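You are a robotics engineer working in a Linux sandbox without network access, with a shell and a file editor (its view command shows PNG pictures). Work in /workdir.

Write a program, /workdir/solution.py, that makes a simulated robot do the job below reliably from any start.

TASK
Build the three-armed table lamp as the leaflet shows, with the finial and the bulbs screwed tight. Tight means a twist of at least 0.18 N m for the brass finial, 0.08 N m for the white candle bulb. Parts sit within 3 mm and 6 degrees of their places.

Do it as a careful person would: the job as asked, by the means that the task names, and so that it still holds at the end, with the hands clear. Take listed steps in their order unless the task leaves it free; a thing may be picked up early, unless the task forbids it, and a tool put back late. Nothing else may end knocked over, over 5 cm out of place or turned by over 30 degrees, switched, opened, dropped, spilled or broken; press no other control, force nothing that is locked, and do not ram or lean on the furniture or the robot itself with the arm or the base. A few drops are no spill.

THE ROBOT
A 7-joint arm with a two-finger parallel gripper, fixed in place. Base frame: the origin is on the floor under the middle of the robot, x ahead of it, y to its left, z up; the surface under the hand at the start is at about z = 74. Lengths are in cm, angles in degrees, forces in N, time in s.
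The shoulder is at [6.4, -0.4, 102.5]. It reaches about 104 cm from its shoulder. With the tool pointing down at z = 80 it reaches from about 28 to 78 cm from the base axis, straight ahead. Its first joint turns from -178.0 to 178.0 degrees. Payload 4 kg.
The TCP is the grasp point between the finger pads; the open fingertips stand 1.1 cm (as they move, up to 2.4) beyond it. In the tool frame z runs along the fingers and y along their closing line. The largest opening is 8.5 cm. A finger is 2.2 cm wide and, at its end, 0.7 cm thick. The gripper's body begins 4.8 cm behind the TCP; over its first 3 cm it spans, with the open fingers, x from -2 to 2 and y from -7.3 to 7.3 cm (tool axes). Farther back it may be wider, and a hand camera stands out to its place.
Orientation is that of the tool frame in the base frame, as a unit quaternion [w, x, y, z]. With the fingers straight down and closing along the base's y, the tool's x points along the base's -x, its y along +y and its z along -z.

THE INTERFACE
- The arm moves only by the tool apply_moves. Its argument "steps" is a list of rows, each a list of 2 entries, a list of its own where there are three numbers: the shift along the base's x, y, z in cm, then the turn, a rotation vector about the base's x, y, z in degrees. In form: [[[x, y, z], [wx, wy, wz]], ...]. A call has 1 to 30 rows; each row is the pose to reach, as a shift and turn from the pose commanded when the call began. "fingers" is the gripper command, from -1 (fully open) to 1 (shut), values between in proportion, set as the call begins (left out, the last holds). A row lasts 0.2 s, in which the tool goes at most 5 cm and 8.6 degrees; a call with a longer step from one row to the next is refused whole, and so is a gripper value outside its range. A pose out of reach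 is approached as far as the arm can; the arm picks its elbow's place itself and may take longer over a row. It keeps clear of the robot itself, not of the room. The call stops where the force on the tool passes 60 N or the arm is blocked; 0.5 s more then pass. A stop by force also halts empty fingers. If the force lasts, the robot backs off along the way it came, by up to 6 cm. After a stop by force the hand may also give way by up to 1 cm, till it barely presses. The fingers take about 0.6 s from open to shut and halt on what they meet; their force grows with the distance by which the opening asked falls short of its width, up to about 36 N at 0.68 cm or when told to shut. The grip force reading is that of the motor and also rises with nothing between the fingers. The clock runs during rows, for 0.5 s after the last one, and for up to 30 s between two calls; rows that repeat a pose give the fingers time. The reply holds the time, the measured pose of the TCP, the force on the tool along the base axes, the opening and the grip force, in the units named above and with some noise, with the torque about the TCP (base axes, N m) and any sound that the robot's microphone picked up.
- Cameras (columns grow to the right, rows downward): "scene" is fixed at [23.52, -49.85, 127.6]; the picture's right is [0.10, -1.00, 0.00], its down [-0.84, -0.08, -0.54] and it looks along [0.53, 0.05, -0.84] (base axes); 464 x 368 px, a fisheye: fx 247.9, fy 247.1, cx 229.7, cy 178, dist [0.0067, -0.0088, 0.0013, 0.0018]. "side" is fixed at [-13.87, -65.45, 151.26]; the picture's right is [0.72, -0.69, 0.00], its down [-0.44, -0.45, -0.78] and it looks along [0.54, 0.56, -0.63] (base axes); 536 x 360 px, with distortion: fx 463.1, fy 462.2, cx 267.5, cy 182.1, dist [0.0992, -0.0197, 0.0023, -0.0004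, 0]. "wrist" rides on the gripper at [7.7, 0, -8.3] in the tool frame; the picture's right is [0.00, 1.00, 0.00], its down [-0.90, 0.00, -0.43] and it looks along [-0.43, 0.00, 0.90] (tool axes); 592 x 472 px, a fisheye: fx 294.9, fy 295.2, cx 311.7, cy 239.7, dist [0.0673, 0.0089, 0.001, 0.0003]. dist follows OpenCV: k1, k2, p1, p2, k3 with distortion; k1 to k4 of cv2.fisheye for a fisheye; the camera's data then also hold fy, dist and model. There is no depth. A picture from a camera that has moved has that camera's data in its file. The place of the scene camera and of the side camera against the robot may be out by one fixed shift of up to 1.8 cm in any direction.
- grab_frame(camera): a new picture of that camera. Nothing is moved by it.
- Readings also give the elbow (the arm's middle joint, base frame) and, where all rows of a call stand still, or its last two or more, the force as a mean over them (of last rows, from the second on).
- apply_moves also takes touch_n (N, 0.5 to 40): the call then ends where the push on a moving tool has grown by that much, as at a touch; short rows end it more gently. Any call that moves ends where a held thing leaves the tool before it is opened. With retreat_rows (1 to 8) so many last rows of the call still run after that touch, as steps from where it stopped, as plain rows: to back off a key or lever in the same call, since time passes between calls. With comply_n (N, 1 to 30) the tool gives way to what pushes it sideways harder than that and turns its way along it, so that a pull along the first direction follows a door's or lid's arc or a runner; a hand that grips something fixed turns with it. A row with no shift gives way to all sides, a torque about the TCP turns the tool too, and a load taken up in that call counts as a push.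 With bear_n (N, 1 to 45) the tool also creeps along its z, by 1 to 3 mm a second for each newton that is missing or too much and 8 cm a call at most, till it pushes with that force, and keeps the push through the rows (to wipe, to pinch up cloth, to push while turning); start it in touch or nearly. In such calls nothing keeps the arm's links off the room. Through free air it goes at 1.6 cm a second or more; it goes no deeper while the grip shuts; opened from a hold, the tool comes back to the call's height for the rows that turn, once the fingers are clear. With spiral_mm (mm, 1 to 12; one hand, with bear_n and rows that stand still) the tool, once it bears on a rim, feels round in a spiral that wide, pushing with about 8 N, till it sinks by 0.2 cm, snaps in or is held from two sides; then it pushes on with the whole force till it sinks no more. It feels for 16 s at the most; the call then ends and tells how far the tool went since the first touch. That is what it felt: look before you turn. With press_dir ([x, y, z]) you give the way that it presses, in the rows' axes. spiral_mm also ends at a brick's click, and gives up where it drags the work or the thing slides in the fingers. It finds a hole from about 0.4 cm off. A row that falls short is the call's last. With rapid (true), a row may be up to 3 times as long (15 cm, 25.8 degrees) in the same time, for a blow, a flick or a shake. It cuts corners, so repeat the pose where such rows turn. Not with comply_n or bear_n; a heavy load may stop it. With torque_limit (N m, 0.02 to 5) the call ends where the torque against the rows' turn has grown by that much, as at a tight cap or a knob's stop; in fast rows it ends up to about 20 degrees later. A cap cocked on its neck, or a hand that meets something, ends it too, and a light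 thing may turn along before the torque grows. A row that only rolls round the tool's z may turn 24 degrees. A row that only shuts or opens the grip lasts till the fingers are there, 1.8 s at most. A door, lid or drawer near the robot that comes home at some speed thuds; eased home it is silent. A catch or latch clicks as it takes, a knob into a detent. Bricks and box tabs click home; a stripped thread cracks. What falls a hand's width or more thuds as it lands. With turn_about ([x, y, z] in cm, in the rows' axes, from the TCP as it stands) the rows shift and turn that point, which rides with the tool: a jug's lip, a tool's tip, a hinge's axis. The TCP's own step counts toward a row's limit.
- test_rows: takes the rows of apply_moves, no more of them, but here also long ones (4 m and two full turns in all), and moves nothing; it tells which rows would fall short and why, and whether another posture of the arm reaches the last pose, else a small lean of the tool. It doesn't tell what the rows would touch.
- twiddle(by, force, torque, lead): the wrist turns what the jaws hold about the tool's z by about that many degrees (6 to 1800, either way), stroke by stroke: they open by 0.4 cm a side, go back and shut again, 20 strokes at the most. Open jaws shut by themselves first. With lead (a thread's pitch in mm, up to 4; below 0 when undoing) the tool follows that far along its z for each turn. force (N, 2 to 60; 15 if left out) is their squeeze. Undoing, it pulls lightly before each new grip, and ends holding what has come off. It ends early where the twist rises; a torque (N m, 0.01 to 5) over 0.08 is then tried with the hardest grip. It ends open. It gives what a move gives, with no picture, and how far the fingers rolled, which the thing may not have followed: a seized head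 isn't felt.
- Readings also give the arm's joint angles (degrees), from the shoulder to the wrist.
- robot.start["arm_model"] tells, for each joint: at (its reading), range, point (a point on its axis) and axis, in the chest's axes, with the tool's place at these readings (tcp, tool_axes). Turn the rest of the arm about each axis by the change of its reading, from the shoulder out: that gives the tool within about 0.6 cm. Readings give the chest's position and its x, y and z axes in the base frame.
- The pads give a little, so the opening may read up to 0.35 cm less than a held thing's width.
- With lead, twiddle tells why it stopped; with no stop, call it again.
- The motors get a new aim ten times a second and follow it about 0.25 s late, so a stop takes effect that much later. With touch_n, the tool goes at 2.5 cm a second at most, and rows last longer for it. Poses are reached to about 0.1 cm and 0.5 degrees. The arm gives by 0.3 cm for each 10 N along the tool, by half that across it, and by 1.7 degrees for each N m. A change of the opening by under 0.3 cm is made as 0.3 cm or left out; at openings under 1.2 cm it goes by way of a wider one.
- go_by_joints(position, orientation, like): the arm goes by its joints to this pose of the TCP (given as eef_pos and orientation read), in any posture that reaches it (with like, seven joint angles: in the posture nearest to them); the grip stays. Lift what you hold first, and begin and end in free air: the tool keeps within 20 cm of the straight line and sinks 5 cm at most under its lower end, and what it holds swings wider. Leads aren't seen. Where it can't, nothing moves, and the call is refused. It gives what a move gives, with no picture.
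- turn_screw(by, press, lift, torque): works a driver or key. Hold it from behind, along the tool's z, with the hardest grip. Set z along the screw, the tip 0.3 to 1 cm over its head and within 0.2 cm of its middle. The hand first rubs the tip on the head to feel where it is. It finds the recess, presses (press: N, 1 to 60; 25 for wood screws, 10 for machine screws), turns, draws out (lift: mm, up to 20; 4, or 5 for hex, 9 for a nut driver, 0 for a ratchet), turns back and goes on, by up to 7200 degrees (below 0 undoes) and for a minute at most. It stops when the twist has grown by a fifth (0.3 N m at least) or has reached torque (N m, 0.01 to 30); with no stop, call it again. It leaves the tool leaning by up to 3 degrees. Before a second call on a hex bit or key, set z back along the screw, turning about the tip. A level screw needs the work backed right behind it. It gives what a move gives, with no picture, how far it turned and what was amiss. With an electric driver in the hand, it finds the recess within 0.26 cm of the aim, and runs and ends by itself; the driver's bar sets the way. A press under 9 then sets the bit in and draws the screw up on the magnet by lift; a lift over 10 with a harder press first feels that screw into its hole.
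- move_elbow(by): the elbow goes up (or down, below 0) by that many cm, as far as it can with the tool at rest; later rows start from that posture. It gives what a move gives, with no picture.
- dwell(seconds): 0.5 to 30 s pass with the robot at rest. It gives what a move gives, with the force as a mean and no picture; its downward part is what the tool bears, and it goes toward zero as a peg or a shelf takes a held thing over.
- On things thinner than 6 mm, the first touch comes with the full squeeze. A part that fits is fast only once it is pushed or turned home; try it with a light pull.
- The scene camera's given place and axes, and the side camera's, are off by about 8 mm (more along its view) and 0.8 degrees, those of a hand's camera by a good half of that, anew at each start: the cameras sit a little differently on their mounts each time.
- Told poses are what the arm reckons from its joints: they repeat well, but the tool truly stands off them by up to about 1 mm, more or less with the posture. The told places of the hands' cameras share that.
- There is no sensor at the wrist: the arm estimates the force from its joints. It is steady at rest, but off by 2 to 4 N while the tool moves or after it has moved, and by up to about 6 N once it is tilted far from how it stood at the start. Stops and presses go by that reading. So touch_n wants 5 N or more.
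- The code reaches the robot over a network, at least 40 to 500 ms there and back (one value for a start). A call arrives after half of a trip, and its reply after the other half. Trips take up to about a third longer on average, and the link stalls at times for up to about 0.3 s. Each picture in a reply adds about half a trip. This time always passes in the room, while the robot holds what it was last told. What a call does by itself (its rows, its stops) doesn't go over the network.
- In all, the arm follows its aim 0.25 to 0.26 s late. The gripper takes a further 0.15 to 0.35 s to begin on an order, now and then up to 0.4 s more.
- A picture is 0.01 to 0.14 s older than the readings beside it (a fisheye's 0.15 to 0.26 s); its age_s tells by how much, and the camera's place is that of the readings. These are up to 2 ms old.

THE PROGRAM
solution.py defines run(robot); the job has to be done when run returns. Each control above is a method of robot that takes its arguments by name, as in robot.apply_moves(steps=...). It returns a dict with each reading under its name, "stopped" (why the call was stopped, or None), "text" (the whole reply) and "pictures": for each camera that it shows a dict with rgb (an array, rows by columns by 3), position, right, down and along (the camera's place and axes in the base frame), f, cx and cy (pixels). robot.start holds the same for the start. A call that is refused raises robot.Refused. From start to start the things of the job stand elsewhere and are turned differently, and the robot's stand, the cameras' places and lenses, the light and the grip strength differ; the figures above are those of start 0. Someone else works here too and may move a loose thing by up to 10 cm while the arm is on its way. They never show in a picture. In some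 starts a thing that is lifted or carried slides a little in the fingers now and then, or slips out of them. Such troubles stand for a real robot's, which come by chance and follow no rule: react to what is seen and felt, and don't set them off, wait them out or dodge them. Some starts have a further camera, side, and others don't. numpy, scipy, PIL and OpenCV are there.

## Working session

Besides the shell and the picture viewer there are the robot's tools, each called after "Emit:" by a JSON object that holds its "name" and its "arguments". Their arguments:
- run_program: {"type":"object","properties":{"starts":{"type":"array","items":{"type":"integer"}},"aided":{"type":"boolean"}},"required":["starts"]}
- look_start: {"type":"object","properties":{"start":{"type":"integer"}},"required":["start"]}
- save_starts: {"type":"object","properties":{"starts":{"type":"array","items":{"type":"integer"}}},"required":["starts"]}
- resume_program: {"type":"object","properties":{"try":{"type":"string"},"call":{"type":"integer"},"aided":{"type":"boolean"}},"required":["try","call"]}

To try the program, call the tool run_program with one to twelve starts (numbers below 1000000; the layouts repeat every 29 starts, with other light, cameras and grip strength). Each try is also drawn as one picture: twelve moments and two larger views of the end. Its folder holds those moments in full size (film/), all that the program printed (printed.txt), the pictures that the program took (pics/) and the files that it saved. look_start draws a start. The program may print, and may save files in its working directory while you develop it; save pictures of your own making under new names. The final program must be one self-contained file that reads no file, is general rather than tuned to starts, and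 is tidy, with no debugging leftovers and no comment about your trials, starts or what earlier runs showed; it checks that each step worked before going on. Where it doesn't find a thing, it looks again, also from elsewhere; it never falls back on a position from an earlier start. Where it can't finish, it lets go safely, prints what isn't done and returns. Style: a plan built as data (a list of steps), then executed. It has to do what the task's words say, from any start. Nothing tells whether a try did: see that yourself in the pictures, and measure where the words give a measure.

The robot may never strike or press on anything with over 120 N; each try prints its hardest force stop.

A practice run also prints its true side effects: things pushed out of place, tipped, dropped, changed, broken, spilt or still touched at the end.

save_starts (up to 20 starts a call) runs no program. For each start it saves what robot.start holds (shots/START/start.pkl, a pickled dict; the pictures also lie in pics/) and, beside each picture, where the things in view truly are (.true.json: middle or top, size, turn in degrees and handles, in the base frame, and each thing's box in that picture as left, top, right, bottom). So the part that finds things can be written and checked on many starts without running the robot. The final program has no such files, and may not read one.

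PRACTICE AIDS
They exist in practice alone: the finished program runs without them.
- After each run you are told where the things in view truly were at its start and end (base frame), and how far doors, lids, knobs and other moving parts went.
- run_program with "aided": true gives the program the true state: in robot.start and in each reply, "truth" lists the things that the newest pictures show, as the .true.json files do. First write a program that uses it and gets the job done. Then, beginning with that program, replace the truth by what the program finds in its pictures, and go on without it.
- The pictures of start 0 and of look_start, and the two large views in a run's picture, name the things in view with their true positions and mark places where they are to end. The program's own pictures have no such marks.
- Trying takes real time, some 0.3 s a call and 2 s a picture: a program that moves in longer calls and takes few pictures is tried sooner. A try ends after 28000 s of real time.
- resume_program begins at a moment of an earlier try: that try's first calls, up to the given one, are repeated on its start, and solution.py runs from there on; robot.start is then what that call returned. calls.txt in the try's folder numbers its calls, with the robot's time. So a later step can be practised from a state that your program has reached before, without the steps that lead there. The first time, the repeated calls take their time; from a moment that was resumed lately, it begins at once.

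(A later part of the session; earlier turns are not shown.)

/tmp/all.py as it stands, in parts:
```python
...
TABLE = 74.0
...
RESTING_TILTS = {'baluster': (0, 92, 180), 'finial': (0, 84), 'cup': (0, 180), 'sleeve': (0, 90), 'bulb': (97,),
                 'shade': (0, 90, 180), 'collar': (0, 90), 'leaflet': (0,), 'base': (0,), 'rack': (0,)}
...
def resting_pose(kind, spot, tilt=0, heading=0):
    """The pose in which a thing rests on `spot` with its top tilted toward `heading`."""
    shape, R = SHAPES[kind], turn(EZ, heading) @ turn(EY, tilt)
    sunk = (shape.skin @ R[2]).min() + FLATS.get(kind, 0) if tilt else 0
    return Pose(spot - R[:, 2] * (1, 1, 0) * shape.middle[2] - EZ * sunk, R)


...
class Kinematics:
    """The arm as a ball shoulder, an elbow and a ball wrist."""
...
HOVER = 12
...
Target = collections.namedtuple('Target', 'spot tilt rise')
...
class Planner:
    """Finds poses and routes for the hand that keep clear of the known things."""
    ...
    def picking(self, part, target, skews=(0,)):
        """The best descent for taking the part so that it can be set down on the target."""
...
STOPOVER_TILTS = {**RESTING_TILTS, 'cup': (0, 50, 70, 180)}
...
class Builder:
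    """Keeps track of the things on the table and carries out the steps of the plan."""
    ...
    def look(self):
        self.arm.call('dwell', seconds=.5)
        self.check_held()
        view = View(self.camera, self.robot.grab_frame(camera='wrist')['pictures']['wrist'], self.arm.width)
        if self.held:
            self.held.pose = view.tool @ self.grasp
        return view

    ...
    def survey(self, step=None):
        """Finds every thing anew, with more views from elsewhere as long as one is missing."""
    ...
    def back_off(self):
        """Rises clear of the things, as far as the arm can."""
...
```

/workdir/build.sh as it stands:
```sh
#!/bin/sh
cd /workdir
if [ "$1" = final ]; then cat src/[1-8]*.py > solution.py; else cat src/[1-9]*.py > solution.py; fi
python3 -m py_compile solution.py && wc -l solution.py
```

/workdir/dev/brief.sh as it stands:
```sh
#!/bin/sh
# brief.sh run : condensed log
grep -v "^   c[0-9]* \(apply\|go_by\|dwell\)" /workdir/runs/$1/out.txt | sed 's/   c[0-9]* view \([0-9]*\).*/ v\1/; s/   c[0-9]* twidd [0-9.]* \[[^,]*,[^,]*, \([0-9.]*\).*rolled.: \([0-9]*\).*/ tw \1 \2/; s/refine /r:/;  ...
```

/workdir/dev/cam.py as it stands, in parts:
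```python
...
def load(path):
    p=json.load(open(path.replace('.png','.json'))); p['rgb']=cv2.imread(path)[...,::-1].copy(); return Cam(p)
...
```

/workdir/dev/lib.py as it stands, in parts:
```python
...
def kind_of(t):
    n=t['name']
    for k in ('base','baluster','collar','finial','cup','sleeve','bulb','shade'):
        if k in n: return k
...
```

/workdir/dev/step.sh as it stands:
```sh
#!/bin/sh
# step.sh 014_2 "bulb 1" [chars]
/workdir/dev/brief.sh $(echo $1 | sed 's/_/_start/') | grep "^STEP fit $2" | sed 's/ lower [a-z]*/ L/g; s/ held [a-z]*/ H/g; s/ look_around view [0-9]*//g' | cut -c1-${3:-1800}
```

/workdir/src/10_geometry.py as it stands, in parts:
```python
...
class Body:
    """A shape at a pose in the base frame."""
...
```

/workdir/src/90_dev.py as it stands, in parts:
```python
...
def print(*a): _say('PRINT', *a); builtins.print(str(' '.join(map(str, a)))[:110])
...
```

Emit:
{"name": "run_program", "arguments": {"starts": [29009,58010,87011,116012,145014,174015,203017]}}

```text
start 29009: the program ran to its end; ended at 1620 s after 645 calls; force stops 0; side effects: none; picture: runs/028_start29009/film.png
truly, at the start (base frame, cm): cream lamp base middle [59.6, -4.5, 81.1], turned -70.0 degrees; blue china baluster middle [75.7, -3.3, 77.2], turned -93.0 degrees; brass collar middle [55.1, -19.3, 74.6], turned -2.0 degrees; brass shade cup middle [61.5, 12.1, 74.7], turned 35.0 degrees; cream candle sleeve middle [62.3, -24.6, 75.9], turned 91.0 degrees; pink tulip shade middle [52.0, 43.4, 78.9], turned 29.0 degrees; brass shade cup middle [54.9, 23.9, 74.7], turned -8.0 degrees; cream candle sleeve middle [47.2, -18.9, 75.9], turned -12.0 degrees; pink tulip shade middle [48.4, 15.1, 78.9], turned 54.0 degrees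; brass shade cup middle [81.4, 28.0, 74.7], turned -79.0 degrees; cream candle sleeve middle [49.8, -23.6, 75.9], turned 164.0 degrees; pink tulip shade middle [64.8, 24.9, 78.9], turned -103.0 degrees; brass finial middle [77.5, 16.9, 75.4], turned -163.0 degrees; white candle bulb middle [55.7, -37.2, 75.6], turned -3.0 degrees; white candle bulb middle [84.1, -29.7, 75.6], turned 126.0 degrees; white candle bulb middle [62.8, -35.7, 75.6], turned -30.0 degrees
truly, at the end (base frame, cm): cream lamp base middle [59.6, -4.6, 81.1], turned -70.0 degrees; blue china baluster middle [58.4, -5.0, 82.7], turned -107.0 degrees; brass collar middle [58.4, -5.0, 86.5], turned -5.0 degrees; brass shade cup middle [57.1, -12.7, 80.7], turned 51.0 degrees; cream candle sleeve middle [52.5, 0.1, 82.4], turned 106.0 degrees; pink tulip shade middle [57.1, -12.7, 85.4], turned -30.0 degrees; brass shade cup middle [65.8, -2.4, 80.7], turned -101.0 degrees; cream candle sleeve middle [65.8, -2.4, 82.4], turned 19.0 degrees; pink tulip shade middle [65.8, -2.3, 85.4], turned 39.0 degrees; brass shade cup middle [52.5, 0.0, 80.7], turned -124.0 degrees; cream candle sleeve middle [57.1, -12.7, 82.4], turned 152.0 degrees; pink tulip shade middle [52.5, 0.1, 85.4], turned -133.0 degrees; brass finial middle [58.4, -5.0, 89.2], turned -82.0 degrees; white candle bulb middle [57.0, -12.7, 87.1], turned -173.0 degrees; white candle bulb middle [52.4, 0.0, 87.0], turned -153.0 degrees; white candle bulb middle [65.7, -2.4, 87.0], turned 77.0 degrees
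The lamp is built.

start 58010: the program ran to its end; ended at 1410 s after 569 calls; force stops 0; side effects: none; picture: runs/028_start58010/film.png
truly, at the start (base frame, cm): cream lamp base middle [65.4, -5.7, 81.1], turned -91.0 degrees; blue china baluster middle [73.6, -42.8, 77.2], turned 180.0 degrees; brass collar middle [48.0, -33.5, 74.6], turned -55.0 degrees; brass shade cup middle [44.5, 1.1, 74.7], turned 39.0 degrees; cream candle sleeve middle [51.6, -43.8, 75.9], turned 147.0 degrees; pink tulip shade middle [77.8, 23.4, 78.9], turned 175.0 degrees; brass shade cup middle [64.8, 16.4, 74.7], turned -176.0 degrees; cream candle sleeve middle [46.9, -23.0, 75.9], turned -38.0 degrees; pink tulip shade middle [45.9, 17.7, 78.9], turned -117.0 degrees; brass shade cup middle [67.3, 34.3, 74.7], turned 55.0 degrees; cream candle sleeve middle [64.2, -53.8, 75.9], turned -124.0 degrees; pink tulip shade middle [43.5, -10.3, 78.9], turned 58.0 degrees; brass finial middle [69.8, -17.9, 75.4], turned 24.0 degrees; white candle bulb middle [71.9, -29.3, 75.6], turned 167.0 degrees; white candle bulb middle [53.7, -15.0, 75.6], turned -5.0 degrees; white candle bulb middle [46.8, -49.8, 75.6], turned 61.0 degrees
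truly, at the end (base frame, cm): cream lamp base middle [65.5, -5.6, 81.1], turned -92.0 degrees; blue china baluster middle [64.2, -5.6, 82.7], turned 179.0 degrees; brass collar middle [64.2, -5.6, 86.5], turned -26.0 degrees; brass shade cup middle [60.1, -12.2, 80.7], turned 23.0 degrees; cream candle sleeve middle [60.1, -12.2, 82.4], turned -175.0 degrees; pink tulip shade middle [71.9, -5.9, 85.4], turned 145.0 degrees; brass shade cup middle [60.6, 1.3, 80.7], turned 154.0 degrees; cream candle sleeve middle [60.5, 1.3, 82.4], turned -1.0 degrees; pink tulip shade middle [60.1, -12.1, 85.4], turned -162.0 degrees; brass shade cup middle [71.9, -5.9, 80.7], turned 71.0 degrees; cream candle sleeve middle [72.0, -5.9, 82.4], turned -111.0 degrees; pink tulip shade middle [60.6, 1.3, 85.4], turned 73.0 degrees; brass finial middle [64.2, -5.6, 89.2], turned 95.0 degrees; white candle bulb middle [60.5, 1.3, 87.1], turned 66.0 degrees; white candle bulb middle [60.0, -12.2, 87.0], turned -132.0 degrees; white candle bulb middle [72.0, -5.9, 87.1], turned -129.0 degrees
The lamp is built.

start 87011: the program ran to its end; ended at 1485 s after 604 calls; force stops 0; side effects: none; picture: runs/028_start87011/film.png
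truly, at the start (base frame, cm): cream lamp base middle [54.8, 31.7, 81.1], turned 12.0 degrees; blue china baluster middle [65.2, 5.9, 77.2], turned -157.0 degrees; brass collar middle [37.8, 17.0, 74.6], turned 23.0 degrees; brass shade cup middle [43.9, 48.2, 74.7], turned 73.0 degrees; cream candle sleeve middle [57.3, 15.3, 75.9], turned -122.0 degrees; pink tulip shade middle [37.4, 37.9, 78.9], turned -59.0 degrees; brass shade cup middle [54.9, 62.9, 74.7], turned 42.0 degrees; cream candle sleeve middle [32.7, 17.8, 75.9], turned -83.0 degrees; pink tulip shade middle [36.1, 65.8, 78.9], turned 3.0 degrees; brass shade cup middle [32.1, 54.2, 74.7], turned -131.0 degrees; cream candle sleeve middle [45.1, 9.0, 75.9], turned -113.0 degrees; pink tulip shade middle [69.7, 55.9, 78.9], turned 159.0 degrees; brass finial middle [66.0, 15.2, 75.4], turned 52.0 degrees; white candle bulb middle [40.5, 28.0, 75.6], turned 15.0 degrees; white candle bulb middle [45.1, -9.6, 75.6], turned 38.0 degrees; white candle bulb middle [74.2, -1.7, 75.6], turned 48.0 degrees
truly, at the end (base frame, cm): cream lamp base middle [54.8, 31.7, 81.1], turned 12.0 degrees; blue china baluster middle [55.0, 30.4, 82.7], turned -127.0 degrees; brass collar middle [55.1, 30.4, 86.5], turned 38.0 degrees; brass shade cup middle [49.2, 25.2, 80.7], turned 28.0 degrees; cream candle sleeve middle [62.5, 28.0, 82.4], turned -123.0 degrees; pink tulip shade middle [49.2, 25.2, 85.4], turned -74.0 degrees; brass shade cup middle [53.4, 38.1, 80.7], turned -17.0 degrees; cream candle sleeve middle [53.5, 38.0, 82.4], turned -68.0 degrees; pink tulip shade middle [62.5, 28.1, 85.4], turned -42.0 degrees; brass shade cup middle [62.5, 28.0, 80.7], turned -131.0 degrees; cream candle sleeve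 middle [49.3, 25.2, 82.4], turned -98.0 degrees; pink tulip shade middle [53.4, 38.1, 85.4], turned 173.0 degrees; brass finial middle [55.1, 30.4, 89.2], turned 124.0 degrees; white candle bulb middle [53.5, 38.1, 87.0], turned 108.0 degrees; white candle bulb middle [49.2, 25.2, 87.0], turned -87.0 degrees; white candle bulb middle [62.5, 28.0, 87.1], turned -119.0 degrees
The lamp is built.

start 116012: the program ran to its end; ended at 1590 s after 629 calls; force stops 0; side effects: none; picture: runs/028_start116012/film.png
truly, at the start (base frame, cm): cream lamp base middle [70.9, 3.8, 81.1], turned 14.0 degrees; blue china baluster middle [50.1, -30.3, 77.2], turned 12.0 degrees; brass collar middle [44.2, -34.8, 74.6], turned -8.0 degrees; brass shade cup middle [70.9, 20.3, 74.7], turned 3.0 degrees; cream candle sleeve middle [81.2, -25.0, 75.9], turned 113.0 degrees; pink tulip shade middle [80.6, 44.8, 78.9], turned 162.0 degrees; brass shade cup middle [62.4, 33.5, 74.7], turned 16.0 degrees; cream candle sleeve middle [47.8, 1.9, 75.9], turned 25.0 degrees; pink tulip shade middle [53.4, 21.6, 78.9], turned -149.0 degrees; brass shade cup middle [55.6, 8.1, 74.7], turned -40.0 degrees; cream candle sleeve middle [80.7, -10.8, 75.9], turned -91.0 degrees; pink tulip shade middle [50.4, 34.6, 78.9], turned 78.0 degrees; brass finial middle [60.7, -18.9, 75.4], turned 136.0 degrees; white candle bulb middle [60.5, -43.4, 75.6], turned 140.0 degrees; white candle bulb middle [56.6, -9.2, 75.6], turned 16.0 degrees; white candle bulb middle [47.5, -22.0, 75.6], turned -88.0 degrees
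truly, at the end (base frame, cm): cream lamp base middle [66.3, 3.6, 81.1], turned 14.0 degrees; blue china baluster middle [66.7, 2.4, 82.7], turned 33.0 degrees; brass collar middle [66.7, 2.4, 86.5], turned 34.0 degrees; brass shade cup middle [74.2, 0.3, 80.7], turned -75.0 degrees; cream candle sleeve middle [64.7, 9.9, 82.4], turned 141.0 degrees; pink tulip shade middle [64.6, 9.9, 85.4], turned 103.0 degrees; brass shade cup middle [61.1, -3.1, 80.7], turned -17.0 degrees; cream candle sleeve middle [61.1, -3.1, 82.4], turned 23.0 degrees; pink tulip shade middle [61.1, -3.0, 85.4], turned -179.0 degrees; brass shade cup middle [64.7, 9.9, 80.7], turned -27.0 degrees; cream candle sleeve middle [74.2, 0.3, 82.4], turned -61.0 degrees; pink tulip shade middle [74.2, 0.4, 85.4], turned 33.0 degrees; brass finial middle [66.6, 2.4, 89.2], turned 148.0 degrees; white candle bulb middle [61.0, -3.1, 87.0], turned -120.0 degrees; white candle bulb middle [64.7, 9.9, 87.0], turned 169.0 degrees; white candle bulb middle [74.1, 0.3, 87.0], turned -132.0 degrees
fit bulb 2: the bulb has not gone down its thread
The lamp is built.

start 145014: the program ran to its end; ended at 1786 s after 695 calls; force stops 0; side effects: none; picture: runs/028_start145014/film.png
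truly, at the start (base frame, cm): cream lamp base middle [53.6, -4.5, 81.1], turned -100.0 degrees; blue china baluster middle [33.2, -8.6, 77.2], turned 13.0 degrees; brass collar middle [39.7, 0.0, 74.6], turned -88.0 degrees; brass shade cup middle [67.9, 15.2, 74.7], turned -44.0 degrees; cream candle sleeve middle [65.1, -29.8, 75.9], turned -31.0 degrees; pink tulip shade middle [56.2, -22.6, 78.9], turned 39.0 degrees; brass shade cup middle [48.9, 11.8, 74.7], turned -35.0 degrees; cream candle sleeve middle [32.1, -28.0, 75.9], turned 93.0 degrees; pink tulip shade middle [39.8, 31.9, 78.9], turned 19.0 degrees; brass shade cup middle [58.2, 29.4, 74.7], turned 96.0 degrees; cream candle sleeve middle [44.8, -21.5, 75.9], turned 103.0 degrees; pink tulip shade middle [39.2, 17.2, 78.9], turned -22.0 degrees; brass finial middle [47.6, -27.2, 75.4], turned -105.0 degrees; white candle bulb middle [36.3, -22.2, 75.6], turned -99.0 degrees; white candle bulb middle [49.1, -51.3, 75.6], turned -140.0 degrees; white candle bulb middle [38.6, -50.2, 75.6], turned 123.0 degrees
truly, at the end (base frame, cm): cream lamp base middle [53.5, -4.6, 81.1], turned -101.0 degrees; blue china baluster middle [52.2, -4.3, 82.7], turned 8.0 degrees; brass collar middle [52.2, -4.3, 86.5], turned -89.0 degrees; brass shade cup middle [59.9, -5.7, 80.7], turned -115.0 degrees; cream candle sleeve middle [59.9, -5.8, 82.4], turned -15.0 degrees; pink tulip shade middle [47.0, -10.2, 85.4], turned 55.0 degrees; brass shade cup middle [47.1, -10.2, 80.7], turned 10.0 degrees; cream candle sleeve middle [49.7, 3.0, 82.4], turned 136.0 degrees; pink tulip shade middle [59.9, -5.7, 85.4], turned -26.0 degrees; brass shade cup middle [49.6, 3.1, 80.7], turned 36.0 degrees; cream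 candle sleeve middle [47.1, -10.3, 82.4], turned 118.0 degrees; pink tulip shade middle [49.5, 3.1, 85.4], turned -52.0 degrees; brass finial middle [52.3, -4.3, 89.2], turned -134.0 degrees; white candle bulb middle [49.7, 3.0, 87.0], turned 63.0 degrees; white candle bulb middle [47.2, -10.3, 87.0], turned -168.0 degrees; white candle bulb middle [59.9, -5.8, 87.0], turned -117.0 degrees
fit the baluster: a straight move ended early: stopped in row 7: the held thing left the tool; the commanded pose is now the measured one
The lamp is built.

start 174015: the program ran to its end; ended at 1713 s after 714 calls; force stops 0; side effects: none; picture: runs/028_start174015/film.png
truly, at the start (base frame, cm): cream lamp base middle [54.3, -5.0, 81.1], turned -90.0 degrees; blue china baluster middle [68.7, -43.8, 77.2], turned 100.0 degrees; brass collar middle [41.2, -24.2, 74.6], turned -145.0 degrees; brass shade cup middle [34.7, 17.5, 74.7], turned 116.0 degrees; cream candle sleeve middle [38.3, -1.6, 75.9], turned -10.0 degrees; pink tulip shade middle [44.9, 11.5, 78.9], turned -180.0 degrees; brass shade cup middle [68.7, 30.8, 74.7], turned -14.0 degrees; cream candle sleeve middle [56.1, -19.1, 75.9], turned 98.0 degrees; pink tulip shade middle [47.9, 35.8, 78.9], turned -165.0 degrees; brass shade cup middle [50.3, 25.7, 74.7], turned 1.0 degrees; cream candle sleeve middle [36.3, -16.2, 75.9], turned 56.0 degrees; pink tulip shade middle [55.4, 13.6, 78.9], turned -34.0 degrees; brass finial middle [37.6, -31.6, 75.4], turned 112.0 degrees; white candle bulb middle [46.8, -20.7, 75.6], turned 161.0 degrees; white candle bulb middle [59.9, -18.4, 75.6], turned 164.0 degrees; white candle bulb middle [38.4, -40.8, 75.6], turned 79.0 degrees
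truly, at the end (base frame, cm): cream lamp base middle [54.3, -4.9, 81.1], turned -90.0 degrees; blue china baluster middle [52.9, -5.0, 82.7], turned 160.0 degrees; brass collar middle [53.0, -5.0, 86.5], turned -115.0 degrees; brass shade cup middle [60.8, -4.8, 80.7], turned 34.0 degrees; cream candle sleeve middle [60.8, -4.9, 82.4], turned -10.0 degrees; pink tulip shade middle [60.8, -4.8, 85.4], turned 165.0 degrees; brass shade cup middle [49.0, 1.8, 80.7], turned -59.0 degrees; cream candle sleeve middle [49.0, 1.8, 82.4], turned 84.0 degrees; pink tulip shade middle [49.0, 1.8, 85.4], turned 150.0 degrees; brass shade cup middle [49.1, -11.8, 80.7], turned -43.0 degrees; cream candle sleeve middle [49.1, -11.7, 82.4], turned 87.0 degrees; pink tulip shade middle [49.1, -11.8, 85.4], turned -64.0 degrees; brass finial middle [53.0, -5.0, 89.2], turned 65.0 degrees; white candle bulb middle [49.0, 1.8, 87.0], turned 58.0 degrees; white candle bulb middle [60.8, -4.9, 87.1], turned -115.0 degrees; white candle bulb middle [49.1, -11.7, 87.0], turned -101.0 degrees
fit bulb 3: a straight move ended early: stopped in row 7: the held thing left the tool; the commanded pose is now the measured one
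The lamp is built.

start 203017: the program ran to its end; ended at 1942 s after 823 calls; force stops 0; side effects: none; picture: runs/028_start203017/film.png
truly, at the start (base frame, cm): cream lamp base middle [71.7, -1.7, 81.1], turned -99.0 degrees; blue china baluster middle [61.8, -17.9, 77.2], turned 83.0 degrees; brass collar middle [76.2, -14.6, 74.6], turned -85.0 degrees; brass shade cup middle [58.8, 33.2, 74.7], turned 49.0 degrees; cream candle sleeve middle [47.5, -29.7, 75.9], turned -83.0 degrees; pink tulip shade middle [59.6, 22.3, 78.9], turned -74.0 degrees; brass shade cup middle [71.3, 33.1, 74.7], turned -3.0 degrees; cream candle sleeve middle [57.2, -10.6, 75.9], turned -80.0 degrees; pink tulip shade middle [47.9, 6.0, 78.9], turned 158.0 degrees; brass shade cup middle [48.0, 33.6, 74.7], turned -32.0 degrees; cream candle sleeve middle [49.8, -6.1, 75.9], turned -161.0 degrees; pink tulip shade middle [56.5, 11.7, 78.9], turned -176.0 degrees; brass finial middle [71.8, 12.6, 75.4], turned 9.0 degrees; white candle bulb middle [86.7, -28.8, 75.6], turned -55.0 degrees; white candle bulb middle [54.3, -34.0, 75.6], turned 81.0 degrees; white candle bulb middle [59.1, -25.8, 75.6], turned -97.0 degrees
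truly, at the end (base frame, cm): cream lamp base middle [67.6, -1.9, 81.1], turned -106.0 degrees; blue china baluster middle [66.4, -1.5, 82.7], turned 98.0 degrees; brass collar middle [66.3, -1.5, 86.5], turned -72.0 degrees; brass shade cup middle [73.9, -3.6, 80.7], turned 34.0 degrees; cream candle sleeve middle [60.8, -7.0, 82.4], turned -54.0 degrees; pink tulip shade middle [73.9, -3.6, 85.4], turned -104.0 degrees; brass shade cup middle [64.5, 6.0, 80.7], turned -64.0 degrees; cream candle sleeve middle [64.5, 6.0, 82.4], turned -66.0 degrees; pink tulip shade middle [64.4, 6.1, 85.4], turned 157.0 degrees; brass shade cup middle [60.7, -6.9, 80.7], turned -78.0 degrees; cream candle sleeve middle [73.9, -3.7, 82.4], turned -145.0 degrees; pink tulip shade middle [60.8, -6.8, 85.4], turned 169.0 degrees; brass finial middle [66.3, -1.5, 89.2], turned 84.0 degrees; white candle bulb middle [64.4, 6.0, 87.0], turned 108.0 degrees; white candle bulb middle [73.8, -3.6, 87.1], turned -131.0 degrees; white candle bulb middle [60.7, -7.0, 87.1], turned 112.0 degrees
fit sleeve 2: the fingers closed to 0.0 cm on the sleeve
fit bulb 3: the bulb lies otherwise than it seemed
fit bulb 3: the hand cannot get at the bulb
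fit bulb 3: the hand cannot get at the bulb
fit bulb 3: the hand cannot get at the bulb
fit bulb 3: the hand cannot get at the bulb
The lamp is built.
```

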